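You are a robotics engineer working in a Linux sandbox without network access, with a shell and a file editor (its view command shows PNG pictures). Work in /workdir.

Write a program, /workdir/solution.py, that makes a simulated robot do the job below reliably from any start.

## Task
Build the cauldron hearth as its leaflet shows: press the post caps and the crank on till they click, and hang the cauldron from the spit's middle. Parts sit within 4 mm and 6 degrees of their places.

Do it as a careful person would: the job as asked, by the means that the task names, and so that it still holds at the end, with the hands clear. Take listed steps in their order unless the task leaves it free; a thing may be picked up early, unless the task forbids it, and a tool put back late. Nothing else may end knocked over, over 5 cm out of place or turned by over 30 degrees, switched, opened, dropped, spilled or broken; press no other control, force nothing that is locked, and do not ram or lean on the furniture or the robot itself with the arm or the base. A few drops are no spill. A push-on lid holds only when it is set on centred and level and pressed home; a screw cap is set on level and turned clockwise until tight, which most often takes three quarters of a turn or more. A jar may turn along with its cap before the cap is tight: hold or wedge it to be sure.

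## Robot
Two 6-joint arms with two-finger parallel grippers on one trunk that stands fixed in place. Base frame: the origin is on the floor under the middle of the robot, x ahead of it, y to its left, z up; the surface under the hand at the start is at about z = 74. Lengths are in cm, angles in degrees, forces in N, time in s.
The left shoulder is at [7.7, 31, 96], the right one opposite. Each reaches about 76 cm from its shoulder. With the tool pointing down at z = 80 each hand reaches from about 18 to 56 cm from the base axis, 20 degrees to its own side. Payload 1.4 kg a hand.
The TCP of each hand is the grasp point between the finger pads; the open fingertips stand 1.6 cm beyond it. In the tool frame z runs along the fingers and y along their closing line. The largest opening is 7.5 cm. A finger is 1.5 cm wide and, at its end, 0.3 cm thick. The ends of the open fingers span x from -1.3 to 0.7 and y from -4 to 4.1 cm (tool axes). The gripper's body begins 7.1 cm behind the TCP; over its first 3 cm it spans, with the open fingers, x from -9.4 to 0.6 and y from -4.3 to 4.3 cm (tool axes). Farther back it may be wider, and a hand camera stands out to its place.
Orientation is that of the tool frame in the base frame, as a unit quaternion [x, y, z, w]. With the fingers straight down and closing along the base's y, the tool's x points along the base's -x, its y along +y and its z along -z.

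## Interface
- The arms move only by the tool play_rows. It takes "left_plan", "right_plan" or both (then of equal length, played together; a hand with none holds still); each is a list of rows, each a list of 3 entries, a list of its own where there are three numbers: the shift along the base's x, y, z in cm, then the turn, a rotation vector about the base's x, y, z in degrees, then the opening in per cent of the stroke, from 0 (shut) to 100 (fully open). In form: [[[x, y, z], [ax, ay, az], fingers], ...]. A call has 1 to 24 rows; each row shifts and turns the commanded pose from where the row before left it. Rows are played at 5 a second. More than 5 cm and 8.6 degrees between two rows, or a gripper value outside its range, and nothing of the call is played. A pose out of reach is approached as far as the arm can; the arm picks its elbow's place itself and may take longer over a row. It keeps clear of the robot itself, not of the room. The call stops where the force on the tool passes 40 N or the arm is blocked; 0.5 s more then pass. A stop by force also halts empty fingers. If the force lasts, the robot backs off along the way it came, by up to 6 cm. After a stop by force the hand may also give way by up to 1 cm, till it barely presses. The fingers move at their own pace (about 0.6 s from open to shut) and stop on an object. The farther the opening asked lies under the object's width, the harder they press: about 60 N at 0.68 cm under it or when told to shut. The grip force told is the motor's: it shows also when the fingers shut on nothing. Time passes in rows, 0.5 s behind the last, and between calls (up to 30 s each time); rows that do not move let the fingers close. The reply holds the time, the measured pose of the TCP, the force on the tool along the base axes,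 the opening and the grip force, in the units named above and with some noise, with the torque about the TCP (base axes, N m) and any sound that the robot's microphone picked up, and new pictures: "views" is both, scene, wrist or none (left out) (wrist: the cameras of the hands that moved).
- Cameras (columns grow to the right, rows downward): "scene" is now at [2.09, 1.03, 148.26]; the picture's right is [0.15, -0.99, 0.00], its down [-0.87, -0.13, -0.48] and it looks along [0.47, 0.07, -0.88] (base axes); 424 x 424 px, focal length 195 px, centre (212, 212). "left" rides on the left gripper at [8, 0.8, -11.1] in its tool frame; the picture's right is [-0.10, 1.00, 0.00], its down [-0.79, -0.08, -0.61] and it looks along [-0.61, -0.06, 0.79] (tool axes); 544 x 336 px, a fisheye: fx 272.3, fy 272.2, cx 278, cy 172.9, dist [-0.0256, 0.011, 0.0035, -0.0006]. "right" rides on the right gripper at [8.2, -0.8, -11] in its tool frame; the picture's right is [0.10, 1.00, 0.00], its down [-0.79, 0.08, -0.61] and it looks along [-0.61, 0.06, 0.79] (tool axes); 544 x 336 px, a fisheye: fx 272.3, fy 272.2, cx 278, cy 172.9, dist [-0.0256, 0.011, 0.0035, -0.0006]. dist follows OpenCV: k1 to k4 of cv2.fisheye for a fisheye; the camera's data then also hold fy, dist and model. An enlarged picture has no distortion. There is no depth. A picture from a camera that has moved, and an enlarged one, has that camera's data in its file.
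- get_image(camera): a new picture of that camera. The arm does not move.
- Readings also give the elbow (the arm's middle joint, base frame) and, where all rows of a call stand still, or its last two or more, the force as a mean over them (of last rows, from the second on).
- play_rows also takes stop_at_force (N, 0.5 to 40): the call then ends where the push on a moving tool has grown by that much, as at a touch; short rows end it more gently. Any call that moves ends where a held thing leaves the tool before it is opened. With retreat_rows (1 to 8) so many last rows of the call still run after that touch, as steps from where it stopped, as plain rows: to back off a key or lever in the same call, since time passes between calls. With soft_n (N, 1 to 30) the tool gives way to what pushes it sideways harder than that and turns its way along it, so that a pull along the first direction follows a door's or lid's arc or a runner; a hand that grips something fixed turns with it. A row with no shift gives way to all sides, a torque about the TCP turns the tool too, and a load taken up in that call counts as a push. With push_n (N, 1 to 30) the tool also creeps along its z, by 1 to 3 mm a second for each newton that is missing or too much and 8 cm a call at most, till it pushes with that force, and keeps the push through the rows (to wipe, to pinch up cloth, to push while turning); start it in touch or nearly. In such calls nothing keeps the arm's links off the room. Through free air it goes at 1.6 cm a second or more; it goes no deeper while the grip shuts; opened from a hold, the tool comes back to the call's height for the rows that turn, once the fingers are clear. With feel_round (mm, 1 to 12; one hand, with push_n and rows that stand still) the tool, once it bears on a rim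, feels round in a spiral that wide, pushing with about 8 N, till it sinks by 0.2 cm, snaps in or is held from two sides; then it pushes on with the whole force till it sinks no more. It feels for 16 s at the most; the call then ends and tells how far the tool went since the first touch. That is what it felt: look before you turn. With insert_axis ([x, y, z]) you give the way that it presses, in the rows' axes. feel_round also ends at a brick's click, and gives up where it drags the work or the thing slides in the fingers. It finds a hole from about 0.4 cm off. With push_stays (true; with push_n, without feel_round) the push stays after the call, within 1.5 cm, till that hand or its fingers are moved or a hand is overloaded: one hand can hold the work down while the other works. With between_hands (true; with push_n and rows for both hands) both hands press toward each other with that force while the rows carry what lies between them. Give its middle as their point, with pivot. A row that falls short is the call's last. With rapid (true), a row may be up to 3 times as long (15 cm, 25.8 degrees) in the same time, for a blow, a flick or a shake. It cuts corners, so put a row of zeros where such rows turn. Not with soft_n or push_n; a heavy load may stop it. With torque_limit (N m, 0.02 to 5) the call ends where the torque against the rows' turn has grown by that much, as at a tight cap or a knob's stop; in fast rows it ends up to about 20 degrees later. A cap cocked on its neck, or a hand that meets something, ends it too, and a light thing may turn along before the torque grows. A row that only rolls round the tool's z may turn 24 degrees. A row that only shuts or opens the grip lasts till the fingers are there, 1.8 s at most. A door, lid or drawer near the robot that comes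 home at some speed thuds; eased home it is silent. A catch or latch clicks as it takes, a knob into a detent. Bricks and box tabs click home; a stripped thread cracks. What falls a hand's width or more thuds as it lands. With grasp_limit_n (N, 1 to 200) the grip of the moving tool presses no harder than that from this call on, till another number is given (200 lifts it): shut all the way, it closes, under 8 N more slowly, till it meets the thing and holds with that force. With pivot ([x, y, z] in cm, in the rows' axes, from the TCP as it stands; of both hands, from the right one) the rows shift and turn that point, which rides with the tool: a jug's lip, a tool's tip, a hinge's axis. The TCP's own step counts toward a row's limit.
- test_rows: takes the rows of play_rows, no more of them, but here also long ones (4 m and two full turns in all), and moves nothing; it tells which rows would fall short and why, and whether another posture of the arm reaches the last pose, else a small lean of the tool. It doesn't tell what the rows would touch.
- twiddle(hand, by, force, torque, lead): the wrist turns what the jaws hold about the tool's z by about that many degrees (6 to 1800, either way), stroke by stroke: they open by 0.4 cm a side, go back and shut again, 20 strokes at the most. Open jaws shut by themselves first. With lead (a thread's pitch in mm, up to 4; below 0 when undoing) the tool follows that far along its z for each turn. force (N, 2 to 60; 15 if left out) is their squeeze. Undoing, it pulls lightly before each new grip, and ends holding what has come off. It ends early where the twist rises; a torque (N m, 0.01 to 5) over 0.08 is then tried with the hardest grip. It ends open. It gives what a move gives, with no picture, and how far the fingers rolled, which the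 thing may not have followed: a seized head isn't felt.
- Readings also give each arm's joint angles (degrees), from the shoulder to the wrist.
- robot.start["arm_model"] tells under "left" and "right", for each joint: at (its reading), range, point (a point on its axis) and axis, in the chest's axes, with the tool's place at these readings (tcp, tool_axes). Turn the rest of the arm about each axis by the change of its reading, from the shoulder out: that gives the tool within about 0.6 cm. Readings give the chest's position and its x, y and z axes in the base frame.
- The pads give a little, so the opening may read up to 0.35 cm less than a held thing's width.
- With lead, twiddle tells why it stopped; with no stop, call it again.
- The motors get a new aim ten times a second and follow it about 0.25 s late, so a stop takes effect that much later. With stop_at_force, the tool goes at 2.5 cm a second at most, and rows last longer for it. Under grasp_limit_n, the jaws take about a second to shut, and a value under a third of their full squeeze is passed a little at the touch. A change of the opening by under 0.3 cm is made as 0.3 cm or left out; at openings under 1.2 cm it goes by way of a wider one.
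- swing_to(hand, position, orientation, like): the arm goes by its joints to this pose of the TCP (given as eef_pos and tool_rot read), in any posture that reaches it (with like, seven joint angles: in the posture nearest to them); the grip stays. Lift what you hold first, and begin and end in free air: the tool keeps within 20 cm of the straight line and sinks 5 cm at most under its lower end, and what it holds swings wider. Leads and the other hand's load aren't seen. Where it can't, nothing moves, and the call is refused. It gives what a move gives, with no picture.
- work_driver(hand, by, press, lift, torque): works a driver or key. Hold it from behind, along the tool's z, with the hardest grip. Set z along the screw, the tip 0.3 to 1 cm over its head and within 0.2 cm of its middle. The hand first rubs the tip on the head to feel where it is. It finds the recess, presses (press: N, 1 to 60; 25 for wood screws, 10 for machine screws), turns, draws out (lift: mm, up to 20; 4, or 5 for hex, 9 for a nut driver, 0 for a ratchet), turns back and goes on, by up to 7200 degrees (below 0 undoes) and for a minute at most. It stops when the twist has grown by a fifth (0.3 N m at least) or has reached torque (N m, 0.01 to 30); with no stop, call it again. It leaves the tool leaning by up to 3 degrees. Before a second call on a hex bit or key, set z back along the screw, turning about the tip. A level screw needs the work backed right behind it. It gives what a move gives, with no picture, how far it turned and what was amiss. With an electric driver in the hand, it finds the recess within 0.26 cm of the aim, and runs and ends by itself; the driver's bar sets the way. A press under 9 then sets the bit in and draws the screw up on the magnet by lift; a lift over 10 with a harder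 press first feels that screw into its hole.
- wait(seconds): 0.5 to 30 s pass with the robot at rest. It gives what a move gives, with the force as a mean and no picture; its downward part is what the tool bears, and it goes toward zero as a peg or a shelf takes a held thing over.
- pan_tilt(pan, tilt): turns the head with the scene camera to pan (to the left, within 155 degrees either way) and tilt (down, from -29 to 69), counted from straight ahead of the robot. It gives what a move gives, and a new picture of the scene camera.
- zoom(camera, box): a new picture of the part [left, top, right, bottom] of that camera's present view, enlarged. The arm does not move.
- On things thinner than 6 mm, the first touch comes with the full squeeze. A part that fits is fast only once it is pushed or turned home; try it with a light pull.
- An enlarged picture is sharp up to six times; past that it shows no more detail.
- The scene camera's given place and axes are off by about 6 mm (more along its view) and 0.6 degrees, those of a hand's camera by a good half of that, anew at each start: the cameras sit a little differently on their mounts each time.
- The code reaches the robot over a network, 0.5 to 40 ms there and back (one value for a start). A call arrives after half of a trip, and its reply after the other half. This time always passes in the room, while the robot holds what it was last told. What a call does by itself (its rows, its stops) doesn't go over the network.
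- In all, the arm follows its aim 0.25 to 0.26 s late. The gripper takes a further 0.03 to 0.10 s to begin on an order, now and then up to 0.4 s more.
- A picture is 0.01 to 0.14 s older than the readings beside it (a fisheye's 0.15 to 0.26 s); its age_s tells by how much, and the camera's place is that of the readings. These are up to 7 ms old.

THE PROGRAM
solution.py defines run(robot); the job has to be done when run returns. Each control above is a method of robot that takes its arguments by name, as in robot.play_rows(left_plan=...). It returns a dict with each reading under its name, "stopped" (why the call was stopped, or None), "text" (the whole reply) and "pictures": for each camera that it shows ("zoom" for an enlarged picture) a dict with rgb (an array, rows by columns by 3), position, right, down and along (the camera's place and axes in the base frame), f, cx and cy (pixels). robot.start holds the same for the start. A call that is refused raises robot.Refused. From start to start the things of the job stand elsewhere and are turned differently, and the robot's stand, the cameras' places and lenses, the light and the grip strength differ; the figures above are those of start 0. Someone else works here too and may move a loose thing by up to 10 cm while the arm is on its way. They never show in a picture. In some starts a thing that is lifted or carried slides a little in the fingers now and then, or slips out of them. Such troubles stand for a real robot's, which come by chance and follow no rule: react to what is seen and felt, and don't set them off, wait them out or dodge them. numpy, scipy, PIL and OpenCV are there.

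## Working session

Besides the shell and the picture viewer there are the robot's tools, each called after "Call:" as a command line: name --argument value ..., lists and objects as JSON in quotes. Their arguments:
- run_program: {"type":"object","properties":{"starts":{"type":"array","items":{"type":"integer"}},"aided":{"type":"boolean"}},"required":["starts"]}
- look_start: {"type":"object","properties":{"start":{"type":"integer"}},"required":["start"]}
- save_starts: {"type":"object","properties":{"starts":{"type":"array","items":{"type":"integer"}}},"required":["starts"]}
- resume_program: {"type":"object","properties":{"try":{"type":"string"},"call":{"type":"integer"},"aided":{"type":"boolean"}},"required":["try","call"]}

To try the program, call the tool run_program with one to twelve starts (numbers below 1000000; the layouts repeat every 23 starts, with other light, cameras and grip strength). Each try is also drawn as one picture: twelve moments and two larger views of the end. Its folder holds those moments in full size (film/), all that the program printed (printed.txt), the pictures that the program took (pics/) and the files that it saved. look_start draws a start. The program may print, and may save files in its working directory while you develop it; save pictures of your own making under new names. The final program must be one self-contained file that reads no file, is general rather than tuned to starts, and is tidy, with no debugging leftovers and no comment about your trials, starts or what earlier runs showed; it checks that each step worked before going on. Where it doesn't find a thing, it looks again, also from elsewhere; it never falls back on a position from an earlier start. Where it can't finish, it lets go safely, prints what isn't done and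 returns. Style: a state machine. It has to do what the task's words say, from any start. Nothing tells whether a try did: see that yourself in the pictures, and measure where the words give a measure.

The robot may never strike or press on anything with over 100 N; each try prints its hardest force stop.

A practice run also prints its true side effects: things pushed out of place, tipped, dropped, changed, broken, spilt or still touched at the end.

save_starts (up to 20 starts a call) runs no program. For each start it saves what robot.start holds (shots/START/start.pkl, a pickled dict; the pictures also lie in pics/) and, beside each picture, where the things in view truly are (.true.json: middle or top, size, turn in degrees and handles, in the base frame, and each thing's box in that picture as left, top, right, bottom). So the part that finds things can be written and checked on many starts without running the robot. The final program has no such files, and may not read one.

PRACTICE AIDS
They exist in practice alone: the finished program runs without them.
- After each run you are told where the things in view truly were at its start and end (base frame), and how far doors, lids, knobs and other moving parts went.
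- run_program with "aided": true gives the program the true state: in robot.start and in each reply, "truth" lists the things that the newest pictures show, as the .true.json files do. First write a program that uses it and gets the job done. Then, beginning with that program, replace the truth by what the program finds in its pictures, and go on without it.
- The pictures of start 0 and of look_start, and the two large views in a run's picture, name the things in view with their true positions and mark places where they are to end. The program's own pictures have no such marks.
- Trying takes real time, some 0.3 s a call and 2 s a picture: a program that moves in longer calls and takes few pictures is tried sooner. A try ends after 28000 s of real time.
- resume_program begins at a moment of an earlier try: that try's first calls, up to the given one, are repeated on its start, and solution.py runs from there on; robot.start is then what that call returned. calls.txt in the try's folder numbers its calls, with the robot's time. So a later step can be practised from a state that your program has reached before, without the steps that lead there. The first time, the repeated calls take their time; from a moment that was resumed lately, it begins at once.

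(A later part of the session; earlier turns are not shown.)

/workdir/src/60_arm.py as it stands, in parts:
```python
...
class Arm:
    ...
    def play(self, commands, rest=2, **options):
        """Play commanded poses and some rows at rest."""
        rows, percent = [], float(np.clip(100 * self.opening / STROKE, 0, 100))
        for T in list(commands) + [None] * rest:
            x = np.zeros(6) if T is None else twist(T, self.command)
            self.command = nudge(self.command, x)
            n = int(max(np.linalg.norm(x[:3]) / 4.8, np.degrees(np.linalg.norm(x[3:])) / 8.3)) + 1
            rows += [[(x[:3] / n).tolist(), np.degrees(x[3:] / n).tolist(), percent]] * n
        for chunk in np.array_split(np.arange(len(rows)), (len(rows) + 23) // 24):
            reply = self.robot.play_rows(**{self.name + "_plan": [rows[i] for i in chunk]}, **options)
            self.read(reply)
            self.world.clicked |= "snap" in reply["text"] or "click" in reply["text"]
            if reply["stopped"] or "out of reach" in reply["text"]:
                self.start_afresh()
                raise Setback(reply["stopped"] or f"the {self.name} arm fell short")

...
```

Call:
run_program --starts '[161,162,163,164,165,166,167,168,169,170,171,172]'

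```text
start 161: the program ran to its end; ended at 1330 s after 773 calls; force stops 0; side effects: none; picture: runs/049_start161/film.png
truly, at the start (base frame, cm): flame light middle [38.9, 18.5, 76.8], turned 100.0 degrees; fire ring middle [55.4, 43.7, 74.7], turned 94.0 degrees; forked post middle [56.1, 32.0, 83.0], turned -90.0 degrees; forked post middle [56.1, 26.2, 83.0], turned 0.0 degrees; spit bar middle [44.8, -28.0, 76.5], turned -90.0 degrees; big spit gear middle [55.3, -21.9, 77.4], turned 180.0 degrees; little spit gear middle [55.3, -16.4, 76.6], turned 180.0 degrees; hook cauldron middle [49.8, 20.9, 79.9], turned -131.0 degrees; fire log middle [34.5, 11.5, 75.6], turned 177.0 degrees; fire log middle [34.5, 2.0, 75.6], turned 177.0 degrees; fire log middle [34.5, -7.5, 75.6], turned 177.0 degrees; little pumpkin middle [34.0, -21.5, 77.2], turned -6.0 degrees; little toadstool middle [61.8, -28.7, 75.4], turned -86.0 degrees; post cap middle [32.5, 34.4, 76.0], turned -19.0 degrees; post cap middle [61.1, 27.2, 75.8], turned 142.0 degrees; spit crank middle [47.2, -19.0, 75.7], turned 0.0 degrees
truly, at the end (base frame, cm): flame light middle [51.1, 2.0, 78.4], turned 110.0 degrees; fire ring middle [51.1, 1.9, 77.8], turned 45.0 degrees; forked post middle [51.1, -5.5, 83.6], turned -90.0 degrees; forked post middle [51.1, 9.5, 83.6], turned -90.0 degrees; spit bar middle [51.1, 1.7, 90.1], turned 0.0 degrees; big spit gear middle [51.1, -7.0, 90.0], turned -180.0 degrees; little spit gear middle [51.1, -7.8, 90.0], turned -180.0 degrees; hook cauldron middle [51.1, 2.1, 85.9], turned -90.0 degrees; fire log middle [44.6, 8.4, 77.8], turned 47.0 degrees; fire log middle [43.2, 8.4, 77.8], turned -1.0 degrees; fire log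 middle [43.9, 8.5, 78.9], turned 0.0 degrees; little pumpkin middle [43.9, -7.0, 77.8], turned 67.0 degrees; little toadstool middle [43.5, -1.0, 78.0], turned -116.0 degrees; post cap middle [51.1, -5.5, 91.9], turned -90.0 degrees; post cap middle [51.1, 9.5, 91.9], turned 90.0 degrees; spit crank middle [51.1, -10.3, 88.7], turned 177.0 degrees
setback: the fingers missed the toadstool
the hearth is built

start 162: the program ran to its end; ended at 1469 s after 611 calls; force stops 0; side effects: none; picture: runs/049_start162/film.png
truly, at the start (base frame, cm): flame light middle [61.5, 23.1, 76.4], turned 106.0 degrees; fire ring middle [41.3, 40.8, 74.7], turned -39.0 degrees; forked post middle [56.1, 27.0, 83.0], turned -90.0 degrees; forked post middle [56.1, 21.2, 83.0], turned 0.0 degrees; spit bar middle [44.8, -33.0, 76.5], turned -90.0 degrees; big spit gear middle [55.3, -26.9, 77.4], turned -180.0 degrees; little spit gear middle [55.3, -21.4, 76.6], turned 180.0 degrees; hook cauldron middle [42.5, 23.7, 79.9], turned 179.0 degrees; fire log middle [34.5, 6.5, 75.6], turned 179.0 degrees; fire log middle [34.5, -3.0, 75.6], turned 179.0 degrees; fire log middle [34.5, -12.5, 75.6], turned 179.0 degrees; little pumpkin middle [31.6, 14.0, 77.2], turned 121.0 degrees; little toadstool middle [40.7, -19.2, 77.4], turned -74.0 degrees; post cap middle [38.0, 30.9, 75.7], turned 130.0 degrees; post cap middle [29.2, 20.1, 75.6], turned -93.0 degrees; spit crank middle [47.2, -24.0, 75.7], turned 0.0 degrees
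truly, at the end (base frame, cm): flame light middle [51.1, -3.0, 78.4], turned 125.0 degrees; fire ring middle [51.1, -3.1, 77.8], turned -14.0 degrees; forked post middle [51.1, -10.5, 83.6], turned -90.0 degrees; forked post middle [51.1, 4.5, 83.6], turned 90.0 degrees; spit bar middle [44.9, -29.9, 75.6], turned -84.0 degrees; big spit gear middle [55.3, -26.9, 77.4], turned 180.0 degrees; little spit gear middle [55.3, -21.4, 76.6], turned 180.0 degrees; hook cauldron middle [42.5, 23.7, 79.9], turned 179.0 degrees; fire log middle [44.6, 3.4, 77.8], turned 0.0 degrees; fire log middle [43.1, 3.6, 77.8], turned 0.0 degrees; fire log middle [43.9, 3.6, 78.9], turned 0.0 degrees; little pumpkin middle [43.9, -12.0, 77.8], turned 97.0 degrees; little toadstool middle [43.5, -6.0, 78.0], turned -61.0 degrees; post cap middle [31.8, 36.6, 75.1], turned 135.0 degrees; post cap middle [29.1, 20.1, 75.6], turned -92.0 degrees; spit crank middle [47.2, -24.0, 75.7], turned 0.0 degrees
setback: stopped in row 5 (right hand): the held thing left the tool; the commanded pose is now the measured one
setback: no grip suits the spit
setback: no grip suits the spit
setback: no grip suits the spit
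setback: no grip suits the spit
setback: no grip suits the spit
setback: no grip suits the spit
setback: no grip suits the spit
setback: no grip suits the spit
setback: no grip suits the spit
setback: no grip suits the spit
setback: no grip suits the spit
not done: spit, cap, cap, big gear, little gear, crank, cauldron

start 163: the program ran to its end; ended at 1475 s after 881 calls; force stops 0; side effects: none; picture: runs/049_start163/film.png
truly, at the start (base frame, cm): flame light middle [33.4, 23.5, 76.8], turned 179.0 degrees; fire ring middle [63.9, 41.0, 74.7], turned 43.0 degrees; forked post middle [56.1, 37.0, 83.0], turned -90.0 degrees; forked post middle [56.1, 31.2, 83.0], turned 0.0 degrees; spit bar middle [44.8, -23.0, 76.5], turned -90.0 degrees; big spit gear middle [55.3, -16.9, 77.4], turned 180.0 degrees; little spit gear middle [55.3, -11.4, 76.6], turned 180.0 degrees; hook cauldron middle [40.3, 26.7, 79.9], turned 78.0 degrees; fire log middle [34.5, 16.5, 75.6], turned 176.0 degrees; fire log middle [34.5, 7.0, 75.6], turned 176.0 degrees; fire log middle [34.5, -2.5, 75.6], turned 176.0 degrees; little pumpkin middle [32.8, -10.6, 77.2], turned -132.0 degrees; little toadstool middle [40.8, -17.8, 77.4], turned 93.0 degrees; post cap middle [42.0, 35.8, 76.0], turned 6.0 degrees; post cap middle [27.2, 29.6, 74.8], turned 171.0 degrees; spit crank middle [47.2, -14.0, 75.7], turned 0.0 degrees
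truly, at the end (base frame, cm): flame light middle [51.1, 7.0, 78.4], turned -164.0 degrees; fire ring middle [51.2, 7.0, 77.8], turned 60.0 degrees; forked post middle [51.1, -0.5, 83.6], turned -90.0 degrees; forked post middle [51.1, 14.5, 83.6], turned -90.0 degrees; spit bar middle [51.1, 6.7, 90.1], turned 0.0 degrees; big spit gear middle [51.1, -2.0, 90.0], turned -180.0 degrees; little spit gear middle [51.1, -2.9, 90.0], turned -180.0 degrees; hook cauldron middle [51.1, 7.2, 85.9], turned -90.0 degrees; fire log middle [44.6, 13.5, 77.8], turned 1.0 degrees; fire log middle [43.1, 13.5, 77.8], turned 0.0 degrees; fire log middle [43.9, 13.5, 78.9], turned 113.0 degrees; little pumpkin middle [43.8, -2.0, 77.8], turned -127.0 degrees; little toadstool middle [43.5, 4.0, 78.0], turned 91.0 degrees; post cap middle [51.1, 14.5, 91.9], turned -90.0 degrees; post cap middle [51.1, -0.5, 91.9], turned -90.0 degrees; spit crank middle [51.1, -5.3, 88.7], turned 178.0 degrees
the hearth is built

start 164: the program ran to its end; ended at 1432 s after 829 calls; force stops 0; side effects: none; picture: runs/049_start164/film.png
truly, at the start (base frame, cm): flame light middle [54.4, 20.9, 76.8], turned -25.0 degrees; fire ring middle [29.8, 44.9, 75.6], turned 95.0 degrees; forked post middle [51.1, 42.0, 83.0], turned -90.0 degrees; forked post middle [51.1, 36.2, 83.0], turned 0.0 degrees; spit bar middle [39.8, -18.0, 76.5], turned -90.0 degrees; big spit gear middle [50.3, -11.9, 77.4], turned 180.0 degrees; little spit gear middle [50.3, -6.4, 76.6], turned 180.0 degrees; hook cauldron middle [29.7, 29.2, 79.9], turned -87.0 degrees; fire log middle [29.5, 21.5, 75.6], turned 178.0 degrees; fire log middle [29.5, 12.0, 75.6], turned 178.0 degrees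; fire log middle [29.5, 2.5, 75.6], turned 178.0 degrees; little pumpkin middle [30.4, -9.9, 77.2], turned -91.0 degrees; little toadstool middle [39.1, -14.2, 77.4], turned 7.0 degrees; post cap middle [54.5, 49.5, 75.1], turned 95.0 degrees; post cap middle [54.7, 37.6, 76.0], turned 114.0 degrees; spit crank middle [42.2, -9.0, 75.7], turned 0.0 degrees
truly, at the end (base frame, cm): flame light middle [46.1, 11.9, 78.4], turned -38.0 degrees; fire ring middle [46.2, 11.9, 77.8], turned -31.0 degrees; forked post middle [46.1, 4.5, 83.6], turned -90.0 degrees; forked post middle [46.1, 19.5, 83.6], turned -90.0 degrees; spit bar middle [46.2, 11.7, 90.1], turned 0.0 degrees; big spit gear middle [46.2, 3.0, 90.0], turned -180.0 degrees; little spit gear middle [46.2, 2.2, 90.0], turned -180.0 degrees; hook cauldron middle [46.2, 12.0, 85.9], turned -90.0 degrees; fire log middle [39.7, 18.5, 77.8], turned 169.0 degrees; fire log middle [38.2, 18.4, 77.8], turned 0.0 degrees; fire log middle [38.9, 18.5, 78.9], turned 136.0 degrees; little pumpkin middle [38.9, 3.0, 77.8], turned -125.0 degrees; little toadstool middle [38.5, 9.0, 78.0], turned 34.0 degrees; post cap middle [46.1, 4.5, 91.9], turned 90.0 degrees; post cap middle [46.1, 19.5, 91.9], turned 89.0 degrees; spit crank middle [46.2, -0.4, 88.7], turned 178.0 degrees
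setback: the little gear has slipped from the fingers
the hearth is built

start 165: the program ran to its end; ended at 1369 s after 787 calls; force stops 0; side effects: none; picture: runs/049_start165/film.png
truly, at the start (base frame, cm): flame light middle [29.6, 27.9, 76.8], turned 130.0 degrees; fire ring middle [52.8, 45.9, 74.7], turned 58.0 degrees; forked post middle [51.1, 37.0, 83.0], turned -90.0 degrees; forked post middle [51.1, 31.2, 83.0], turned 0.0 degrees; spit bar middle [39.8, -23.0, 76.5], turned -90.0 degrees; big spit gear middle [50.3, -16.9, 77.4], turned 180.0 degrees; little spit gear middle [50.3, -11.4, 76.6], turned 180.0 degrees; hook cauldron middle [44.4, 27.7, 79.9], turned 103.0 degrees; fire log middle [29.5, 16.5, 75.6], turned 177.0 degrees; fire log middle [29.5, 7.0, 75.6], turned 177.0 degrees; fire log middle [29.5, -2.5, 75.6], turned 176.0 degrees; little pumpkin middle [26.3, -17.0, 77.2], turned 176.0 degrees; little toadstool middle [33.9, -16.7, 77.4], turned -113.0 degrees; post cap middle [37.5, 50.7, 75.1], turned 175.0 degrees; post cap middle [35.6, 23.4, 76.0], turned 20.0 degrees; spit crank middle [42.2, -14.0, 75.7], turned 0.0 degrees
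truly, at the end (base frame, cm): flame light middle [46.1, 7.0, 78.4], turned 36.0 degrees; fire ring middle [46.1, 7.0, 77.8], turned 0.0 degrees; forked post middle [46.1, -0.5, 83.6], turned -90.0 degrees; forked post middle [46.1, 14.5, 83.6], turned -90.0 degrees; spit bar middle [46.2, 6.7, 90.1], turned 0.0 degrees; big spit gear middle [46.2, -2.0, 90.0], turned -180.0 degrees; little spit gear middle [46.2, -2.8, 90.0], turned -180.0 degrees; hook cauldron middle [46.1, 7.0, 85.9], turned -90.0 degrees; fire log middle [39.7, 13.5, 77.8], turned 24.0 degrees; fire log middle [38.2, 13.5, 77.8], turned 7.0 degrees; fire log middle [38.9, 13.6, 78.9], turned 88.0 degrees; little pumpkin middle [38.9, -2.0, 77.8], turned 112.0 degrees; little toadstool middle [38.5, 4.0, 78.0], turned -29.0 degrees; post cap middle [46.1, -0.5, 91.9], turned 90.0 degrees; post cap middle [46.1, 14.5, 91.9], turned 89.0 degrees; spit crank middle [46.2, -5.3, 88.7], turned 175.0 degrees
setback: the left hand doesn't see the slab
setback: the left arm fell short
the hearth is built

start 166: the program ran to its end; ended at 1263 s after 736 calls; force stops 0; side effects: none; picture: runs/049_start166/film.png
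truly, at the start (base frame, cm): flame light middle [26.1, 23.4, 76.8], turned 44.0 degrees; fire ring middle [42.5, 35.3, 74.7], turned 5.0 degrees; forked post middle [51.1, 27.0, 83.0], turned -90.0 degrees; forked post middle [51.1, 21.2, 83.0], turned 0.0 degrees; spit bar middle [39.8, -33.0, 76.5], turned -90.0 degrees; big spit gear middle [50.3, -26.9, 77.4], turned 180.0 degrees; little spit gear middle [50.3, -21.4, 76.6], turned 180.0 degrees; hook cauldron middle [47.5, 14.0, 79.9], turned -166.0 degrees; fire log middle [29.5, 6.5, 75.6], turned 177.0 degrees; fire log middle [29.5, -3.0, 75.6], turned 177.0 degrees; fire log middle [29.5, -12.5, 75.6], turned 176.0 degrees; little pumpkin middle [25.4, -23.6, 77.2], turned -148.0 degrees; little toadstool middle [32.7, -19.7, 77.4], turned -157.0 degrees; post cap middle [49.4, 36.6, 75.1], turned -77.0 degrees; post cap middle [35.7, 13.4, 76.0], turned 115.0 degrees; spit crank middle [42.2, -24.0, 75.7], turned 0.0 degrees
truly, at the end (base frame, cm): flame light middle [46.0, -3.0, 78.4], turned 93.0 degrees; fire ring middle [46.1, -3.0, 77.8], turned 30.0 degrees; forked post middle [46.1, -10.5, 83.6], turned -90.0 degrees; forked post middle [46.1, 4.5, 83.6], turned -90.0 degrees; spit bar middle [46.0, -3.3, 90.1], turned 0.0 degrees; big spit gear middle [46.0, -12.0, 90.0], turned -180.0 degrees; little spit gear middle [46.0, -12.8, 90.0], turned 180.0 degrees; hook cauldron middle [46.0, -3.0, 85.9], turned -90.0 degrees; fire log middle [39.6, 3.6, 77.8], turned 31.0 degrees; fire log middle [38.2, 3.5, 77.8], turned 5.0 degrees; fire log middle [38.9, 3.6, 78.9], turned 83.0 degrees; little pumpkin middle [38.9, -12.0, 77.8], turned 142.0 degrees; little toadstool middle [38.5,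 -5.9, 78.0], turned -77.0 degrees; post cap middle [46.1, -10.5, 91.9], turned -90.0 degrees; post cap middle [46.1, 4.5, 91.9], turned 90.0 degrees; spit crank middle [46.0, -15.3, 88.7], turned 174.0 degrees
the hearth is built

start 167: the program ran to its end; ended at 1353 s after 767 calls; force stops 0; side effects: none; picture: runs/049_start167/film.png
truly, at the start (base frame, cm): flame light middle [23.8, 17.1, 76.4], turned -25.0 degrees; fire ring middle [42.8, 47.0, 74.7], turned -177.0 degrees; forked post middle [51.1, 32.0, 83.0], turned -90.0 degrees; forked post middle [51.1, 26.2, 83.0], turned 0.0 degrees; spit bar middle [39.8, -28.0, 76.5], turned -90.0 degrees; big spit gear middle [50.3, -21.9, 77.4], turned 180.0 degrees; little spit gear middle [50.3, -16.4, 76.6], turned 180.0 degrees; hook cauldron middle [52.2, 19.8, 79.9], turned 9.0 degrees; fire log middle [29.5, 11.5, 75.6], turned 176.0 degrees; fire log middle [29.5, 2.0, 75.6], turned 176.0 degrees; fire log middle [29.5, -7.5, 75.6], turned 176.0 degrees; little pumpkin middle [26.0, -21.1, 77.2], turned 43.0 degrees; little toadstool middle [24.4, -14.0, 76.5], turned -71.0 degrees; post cap middle [23.5, 34.2, 75.1], turned 105.0 degrees; post cap middle [25.8, 5.4, 76.0], turned 104.0 degrees; spit crank middle [42.2, -19.0, 75.7], turned 0.0 degrees
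truly, at the end (base frame, cm): flame light middle [46.1, 2.0, 78.4], turned 62.0 degrees; fire ring middle [46.2, 2.0, 77.8], turned -165.0 degrees; forked post middle [46.1, -5.5, 83.6], turned -90.0 degrees; forked post middle [46.1, 9.5, 83.6], turned -90.0 degrees; spit bar middle [46.1, 1.7, 90.1], turned 0.0 degrees; big spit gear middle [46.1, -7.0, 90.0], turned -180.0 degrees; little spit gear middle [46.2, -7.8, 90.0], turned -180.0 degrees; hook cauldron middle [46.1, 2.0, 85.9], turned -90.0 degrees; fire log middle [39.6, 8.5, 77.8], turned 114.0 degrees; fire log middle [38.1, 8.5, 77.8], turned 0.0 degrees; fire log middle [38.9, 8.5, 78.9], turned 177.0 degrees; little pumpkin middle [38.9, -7.0, 77.8], turned -23.0 degrees; little toadstool middle [38.5, -1.0, 78.0], turned -25.0 degrees; post cap middle [46.1, -5.5, 91.9], turned 89.0 degrees; post cap middle [46.1, 9.5, 91.9], turned 90.0 degrees; spit crank middle [46.1, -10.3, 88.7], turned 11.0 degrees
the hearth is built

start 168: the program ran to its end; ended at 1294 s after 745 calls; force stops 0; side effects: none; picture: runs/049_start168/film.png
truly, at the start (base frame, cm): flame light middle [35.6, 22.6, 76.8], turned -166.0 degrees; fire ring middle [37.7, 45.0, 74.7], turned 137.0 degrees; forked post middle [51.1, 32.0, 83.0], turned -90.0 degrees; forked post middle [51.1, 26.2, 83.0], turned 0.0 degrees; spit bar middle [39.8, -28.0, 76.5], turned -90.0 degrees; big spit gear middle [50.3, -21.9, 77.4], turned 180.0 degrees; little spit gear middle [50.3, -16.4, 76.6], turned 180.0 degrees; hook cauldron middle [50.3, 20.0, 79.9], turned -70.0 degrees; fire log middle [29.5, 11.5, 75.6], turned 178.0 degrees; fire log middle [29.5, 2.0, 75.6], turned 178.0 degrees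; fire log middle [29.5, -7.5, 75.6], turned 178.0 degrees; little pumpkin middle [24.5, -4.6, 76.3], turned 178.0 degrees; little toadstool middle [34.5, -16.6, 77.4], turned -143.0 degrees; post cap middle [56.4, 34.4, 75.5], turned 12.0 degrees; post cap middle [30.6, 21.6, 76.0], turned -85.0 degrees; spit crank middle [42.2, -19.0, 75.7], turned 0.0 degrees
truly, at the end (base frame, cm): flame light middle [46.0, 2.0, 78.4], turned -144.0 degrees; fire ring middle [46.0, 2.1, 77.8], turned 15.0 degrees; forked post middle [46.1, -5.5, 83.6], turned -90.0 degrees; forked post middle [46.1, 9.5, 83.6], turned -90.0 degrees; spit bar middle [46.1, 1.7, 90.1], turned 0.0 degrees; big spit gear middle [46.2, -7.0, 90.0], turned -180.0 degrees; little spit gear middle [46.1, -7.8, 90.0], turned -180.0 degrees; hook cauldron middle [46.1, 2.2, 85.9], turned -91.0 degrees; fire log middle [39.6, 8.4, 77.8], turned 52.0 degrees; fire log middle [38.1, 8.5, 77.8], turned 0.0 degrees; fire log middle [38.9, 8.4, 78.9], turned 0.0 degrees; little pumpkin middle [38.9, -7.0, 77.8], turned 129.0 degrees; little toadstool middle [38.5, -1.0, 78.0], turned -166.0 degrees; post cap middle [46.1, -5.5, 91.9], turned 90.0 degrees; post cap middle [46.1, 9.5, 91.9], turned -90.0 degrees; spit crank middle [46.2, -10.4, 88.7], turned 170.0 degrees
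the hearth is built

start 169: the program ran to its end; ended at 1473 s after 837 calls; force stops 0; side effects: none; picture: runs/049_start169/film.png
truly, at the start (base frame, cm): flame light middle [25.6, 20.8, 76.8], turned 81.0 degrees; fire ring middle [38.8, 28.7, 75.6], turned 14.0 degrees; forked post middle [51.1, 27.0, 83.0], turned -90.0 degrees; forked post middle [51.1, 21.2, 83.0], turned 0.0 degrees; spit bar middle [39.8, -33.0, 76.5], turned -90.0 degrees; big spit gear middle [50.3, -26.9, 77.4], turned -180.0 degrees; little spit gear middle [50.3, -21.4, 76.6], turned 180.0 degrees; hook cauldron middle [50.3, 15.0, 79.9], turned -70.0 degrees; fire log middle [29.5, 6.5, 75.6], turned 179.0 degrees; fire log middle [29.5, -3.0, 75.6], turned 179.0 degrees; fire log middle [29.5, -12.5, 75.6], turned 179.0 degrees; little pumpkin middle [21.3, -22.0, 75.9], turned 48.0 degrees; little toadstool middle [29.0, -28.9, 77.4], turned -4.0 degrees; post cap middle [35.9, 36.0, 75.1], turned -84.0 degrees; post cap middle [33.5, 12.8, 76.0], turned 24.0 degrees; spit crank middle [42.2, -24.0, 75.7], turned 0.0 degrees
truly, at the end (base frame, cm): flame light middle [46.0, -3.0, 78.4], turned 137.0 degrees; fire ring middle [45.9, -3.0, 77.8], turned 45.0 degrees; forked post middle [46.1, -10.5, 83.6], turned -90.0 degrees; forked post middle [46.1, 4.5, 83.6], turned -90.0 degrees; spit bar middle [46.2, -3.3, 90.1], turned 0.0 degrees; big spit gear middle [46.2, -12.0, 90.0], turned -180.0 degrees; little spit gear middle [46.2, -12.8, 90.0], turned -180.0 degrees; hook cauldron middle [46.1, -3.0, 85.9], turned -90.0 degrees; fire log middle [39.6, 3.5, 77.8], turned 146.0 degrees; fire log middle [38.2, 3.6, 77.8], turned 23.0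 degrees; fire log middle [38.9, 3.5, 78.9], turned 89.0 degrees; little pumpkin middle [38.9, -12.0, 77.8], turned -69.0 degrees; little toadstool middle [38.5, -6.0, 78.0], turned -46.0 degrees; post cap middle [46.1, -10.5, 91.9], turned -90.0 degrees; post cap middle [46.1, 4.5, 91.9], turned 90.0 degrees; spit crank middle [46.2, -15.4, 88.7], turned 2.0 degrees
the hearth is built

start 170: the program ran to its end; ended at 1453 s after 845 calls; force stops 0; side effects: none; picture: runs/049_start170/film.png
truly, at the start (base frame, cm): flame light middle [47.2, 33.2, 76.8], turned 78.0 degrees; fire ring middle [62.2, 45.6, 74.7], turned 112.0 degrees; forked post middle [56.1, 37.0, 83.0], turned -90.0 degrees; forked post middle [56.1, 31.2, 83.0], turned 0.0 degrees; spit bar middle [44.8, -23.0, 76.5], turned -90.0 degrees; big spit gear middle [55.3, -16.9, 77.4], turned 180.0 degrees; little spit gear middle [55.3, -11.4, 76.6], turned 180.0 degrees; hook cauldron middle [48.7, 24.6, 79.9], turned 124.0 degrees; fire log middle [34.5, 16.5, 75.6], turned 177.0 degrees; fire log middle [34.5, 7.0, 75.6], turned 177.0 degrees; fire log middle [34.5, -2.5, 75.6], turned 177.0 degrees; little pumpkin middle [31.9, -10.5, 77.2], turned -113.0 degrees; little toadstool middle [32.6, -16.4, 77.4], turned 162.0 degrees; post cap middle [30.9, 36.9, 76.0], turned 126.0 degrees; post cap middle [38.6, 22.7, 76.0], turned 89.0 degrees; spit crank middle [47.2, -14.0, 75.7], turned 0.0 degrees
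truly, at the end (base frame, cm): flame light middle [51.0, 7.0, 78.4], turned 44.0 degrees; fire ring middle [51.1, 7.0, 77.8], turned 75.0 degrees; forked post middle [51.1, -0.5, 83.6], turned -90.0 degrees; forked post middle [51.1, 14.5, 83.6], turned -90.0 degrees; spit bar middle [51.1, 6.7, 90.1], turned 0.0 degrees; big spit gear middle [51.1, -2.0, 90.0], turned 180.0 degrees; little spit gear middle [51.1, -2.9, 90.0], turned 180.0 degrees; hook cauldron middle [51.1, 7.2, 85.9], turned -90.0 degrees; fire log middle [43.1, 13.4, 77.8], turned 0.0 degrees; fire log middle [44.6, 13.5, 77.8], turned 0.0 degrees; fire log middle [43.9, 13.5, 78.9], turned 0.0 degrees; little pumpkin middle [43.9, -2.0, 77.8], turned -113.0 degrees; little toadstool middle [43.5, 4.0, 78.0], turned -120.0 degrees; post cap middle [51.1, -0.5, 91.9], turned 90.0 degrees; post cap middle [51.1, 14.5, 91.9], turned 90.0 degrees; spit crank middle [51.1, -5.3, 88.7], turned 177.0 degrees
setback: the left hand doesn't see the slab
the hearth is built

start 171: the program ran to its end; ended at 1334 s after 763 calls; force stops 0; side effects: none; picture: runs/049_start171/film.png
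truly, at the start (base frame, cm): flame light middle [42.2, 20.7, 76.8], turned -131.0 degrees; fire ring middle [39.5, 32.3, 75.2], turned -85.0 degrees; forked post middle [51.1, 27.0, 83.0], turned -90.0 degrees; forked post middle [51.1, 21.2, 83.0], turned 0.0 degrees; spit bar middle [39.8, -33.0, 76.5], turned -90.0 degrees; big spit gear middle [50.3, -26.9, 77.4], turned 180.0 degrees; little spit gear middle [50.3, -21.4, 76.6], turned 180.0 degrees; hook cauldron middle [50.3, 15.0, 79.9], turned -70.0 degrees; fire log middle [29.5, 6.5, 75.6], turned 178.0 degrees; fire log middle [29.5, -3.0, 75.6], turned 177.0 degrees; fire log middle [29.5, -12.5, 75.6], turned 177.0 degrees; little pumpkin middle [33.0, -25.9, 77.2], turned 114.0 degrees; little toadstool middle [54.1, -32.1, 77.4], turned 161.0 degrees; post cap middle [31.0, 40.1, 75.1], turned 113.0 degrees; post cap middle [56.0, 7.2, 75.8], turned -107.0 degrees; spit crank middle [42.2, -24.0, 75.7], turned 0.0 degrees
truly, at the end (base frame, cm): flame light middle [46.1, -3.0, 78.4], turned -164.0 degrees; fire ring middle [46.1, -3.0, 77.8], turned 164.0 degrees; forked post middle [46.1, -10.5, 83.6], turned -90.0 degrees; forked post middle [46.1, 4.5, 83.6], turned -90.0 degrees; spit bar middle [46.1, -3.4, 90.1], turned 0.0 degrees; big spit gear middle [46.0, -12.1, 90.0], turned 180.0 degrees; little spit gear middle [46.0, -12.9, 90.0], turned 180.0 degrees; hook cauldron middle [46.1, -3.0, 85.9], turned -91.0 degrees; fire log middle [39.6, 3.5, 77.8], turned 114.0 degrees; fire log middle [38.1, 3.6, 77.8], turned 0.0 degrees; fire log middle [38.9, 3.5, 78.9], turned 178.0 degrees; little pumpkin middle [38.8, -12.0, 77.8], turned 98.0 degrees; little toadstool middle [38.5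, -6.0, 78.0], turned -153.0 degrees; post cap middle [46.1, -10.5, 91.9], turned 90.0 degrees; post cap middle [46.1, 4.5, 91.9], turned -92.0 degrees; spit crank middle [46.0, -15.4, 88.7], turned 179.0 degrees
the hearth is built

start 172: the program ran to its end; ended at 1351 s after 791 calls; force stops 0; side effects: none; picture: runs/049_start172/film.png
truly, at the start (base frame, cm): flame light middle [33.3, 22.0, 76.8], turned -86.0 degrees; fire ring middle [52.9, 36.2, 74.7], turned -129.0 degrees; forked post middle [56.1, 27.0, 83.0], turned -90.0 degrees; forked post middle [56.1, 21.2, 83.0], turned 0.0 degrees; spit bar middle [44.8, -33.0, 76.5], turned -90.0 degrees; big spit gear middle [55.3, -26.9, 77.4], turned 180.0 degrees; little spit gear middle [55.3, -21.4, 76.6], turned 180.0 degrees; hook cauldron middle [55.3, 15.0, 79.9], turned -70.0 degrees; fire log middle [34.5, 6.5, 75.6], turned 177.0 degrees; fire log middle [34.5, -3.0, 75.6], turned 177.0 degrees; fire log middle [34.5, -12.5, 75.6], turned 177.0 degrees; little pumpkin middle [40.3, -20.9, 77.2], turned 127.0 degrees; little toadstool middle [27.8, -30.4, 75.0], turned 158.0 degrees; post cap middle [38.4, 14.6, 76.0], turned 7.0 degrees; spit crank middle [47.2, -24.0, 75.7], turned 0.0 degrees; cauldron hearth board middle [45.3, -3.0, 75.4], turned -90.0 degrees
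truly, at the end (base frame, cm): flame light middle [51.1, -3.0, 78.4], turned -44.0 degrees; fire ring middle [51.1, -3.1, 77.8], turned -134.0 degrees; forked post middle [51.1, -10.5, 83.6], turned -90.0 degrees; forked post middle [51.1, 4.5, 83.6], turned -90.0 degrees; spit bar middle [51.1, -3.3, 90.1], turned 0.0 degrees; big spit gear middle [51.1, -12.0, 90.0], turned -180.0 degrees; little spit gear middle [51.1, -12.9, 90.0], turned -180.0 degrees; hook cauldron middle [51.1, -3.1, 85.9], turned -90.0 degrees; fire log middle [44.7, 3.5, 77.8], turned 90.0 degrees; fire log middle [43.2, 3.4, 77.8], turned 0.0 degrees; fire log middle [43.9, 3.6, 78.9], turned -178.0 degrees; little pumpkin middle [43.9, -12.0, 77.8], turned 141.0 degrees; little toadstool middle [43.5, -6.0, 78.0], turned -123.0 degrees; post cap middle [51.1, -10.5, 91.9], turned -92.0 degrees; post cap middle [51.1, 4.5, 91.9], turned 89.0 degrees; spit crank middle [51.1, -15.4, 88.7], turned 2.0 degrees
the hearth is built
```

```bash
cd /workdir
wc -c src/*; awk '{print $1,$2,$4}' runs/049_start162/calls.txt | sed -n '395,470p' | tr '\n' ';' | sed 's/play_rows/p/g'
```

```text
   299 src/00_head.py
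 10314 src/10_geometry.py
 14047 src/20_vision.py
  5133 src/25_colour.py
 11955 src/30_kit.py
 17445 src/35_world.py
  7577 src/40_kinematics.py
  2446 src/45_hand.py
  7367 src/50_space.py
  7806 src/55_grips.py
 17403 src/60_arm.py
 11876 src/65_seats.py
  6409 src/68_plan.py
  7170 src/70_search.py
 25766 src/80_job.py
153013 total
395 720.1 zoom;396 720.1 zoom;397 722.3 p;398 723.6 p;399 725.1 p;400 727.6 p;401 727.6 zoom;402 731.4 p;403 731.4 zoom;404 736.0 p;405 736.0 zoom;406 746.1 p;407 751.3 p;408 755.5 p;409 755.5 zoom;410 757.5 p;411 757.5 zoom;412 759.1 p;413 760.5 p;414 762.2 p;415 763.5 p;416 765.4 p;417 766.5 p;418 769.0 p;419 769.0 zoom;420 774.3 p;421 777.6 p;422 777.6 zoom;423 777.6 zoom;424 780.4 p;425 780.4 zoom;426 780.4 zoom;427 782.0 p;428 783.3 p;429 783.3 zoom;430 783.4 zoom;431 784.9 p;432 786.2 p;433 788.1 p;434 791.7 p;435 795.0 p;436 796.7 p;437 796.7 zoom;438 796.8 zoom;439 798.9 p;440 800.2 p;441 801.7 p;442 804.2 p;443 804.3 zoom;444 810.1 p;445 813.2 p;446 814.9 p;447 818.1 p;448 818.1 zoom;449 819.7 p;450 819.8 zoom;451 821.2 p;452 822.5 p;453 824.4 p;454 826.1 p;455 827.2 p;456 829.8 p;457 829.8 zoom;458 833.2 p;459 834.4 p;460 835.7 p;461 837.2 p;462 839.1 p;463 842.4 p;464 847.4 p;465 847.4 zoom;466 852.9 p;467 857.9 p;468 857.9 zoom;469 863.0 p;470 863.0 zoom;
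```

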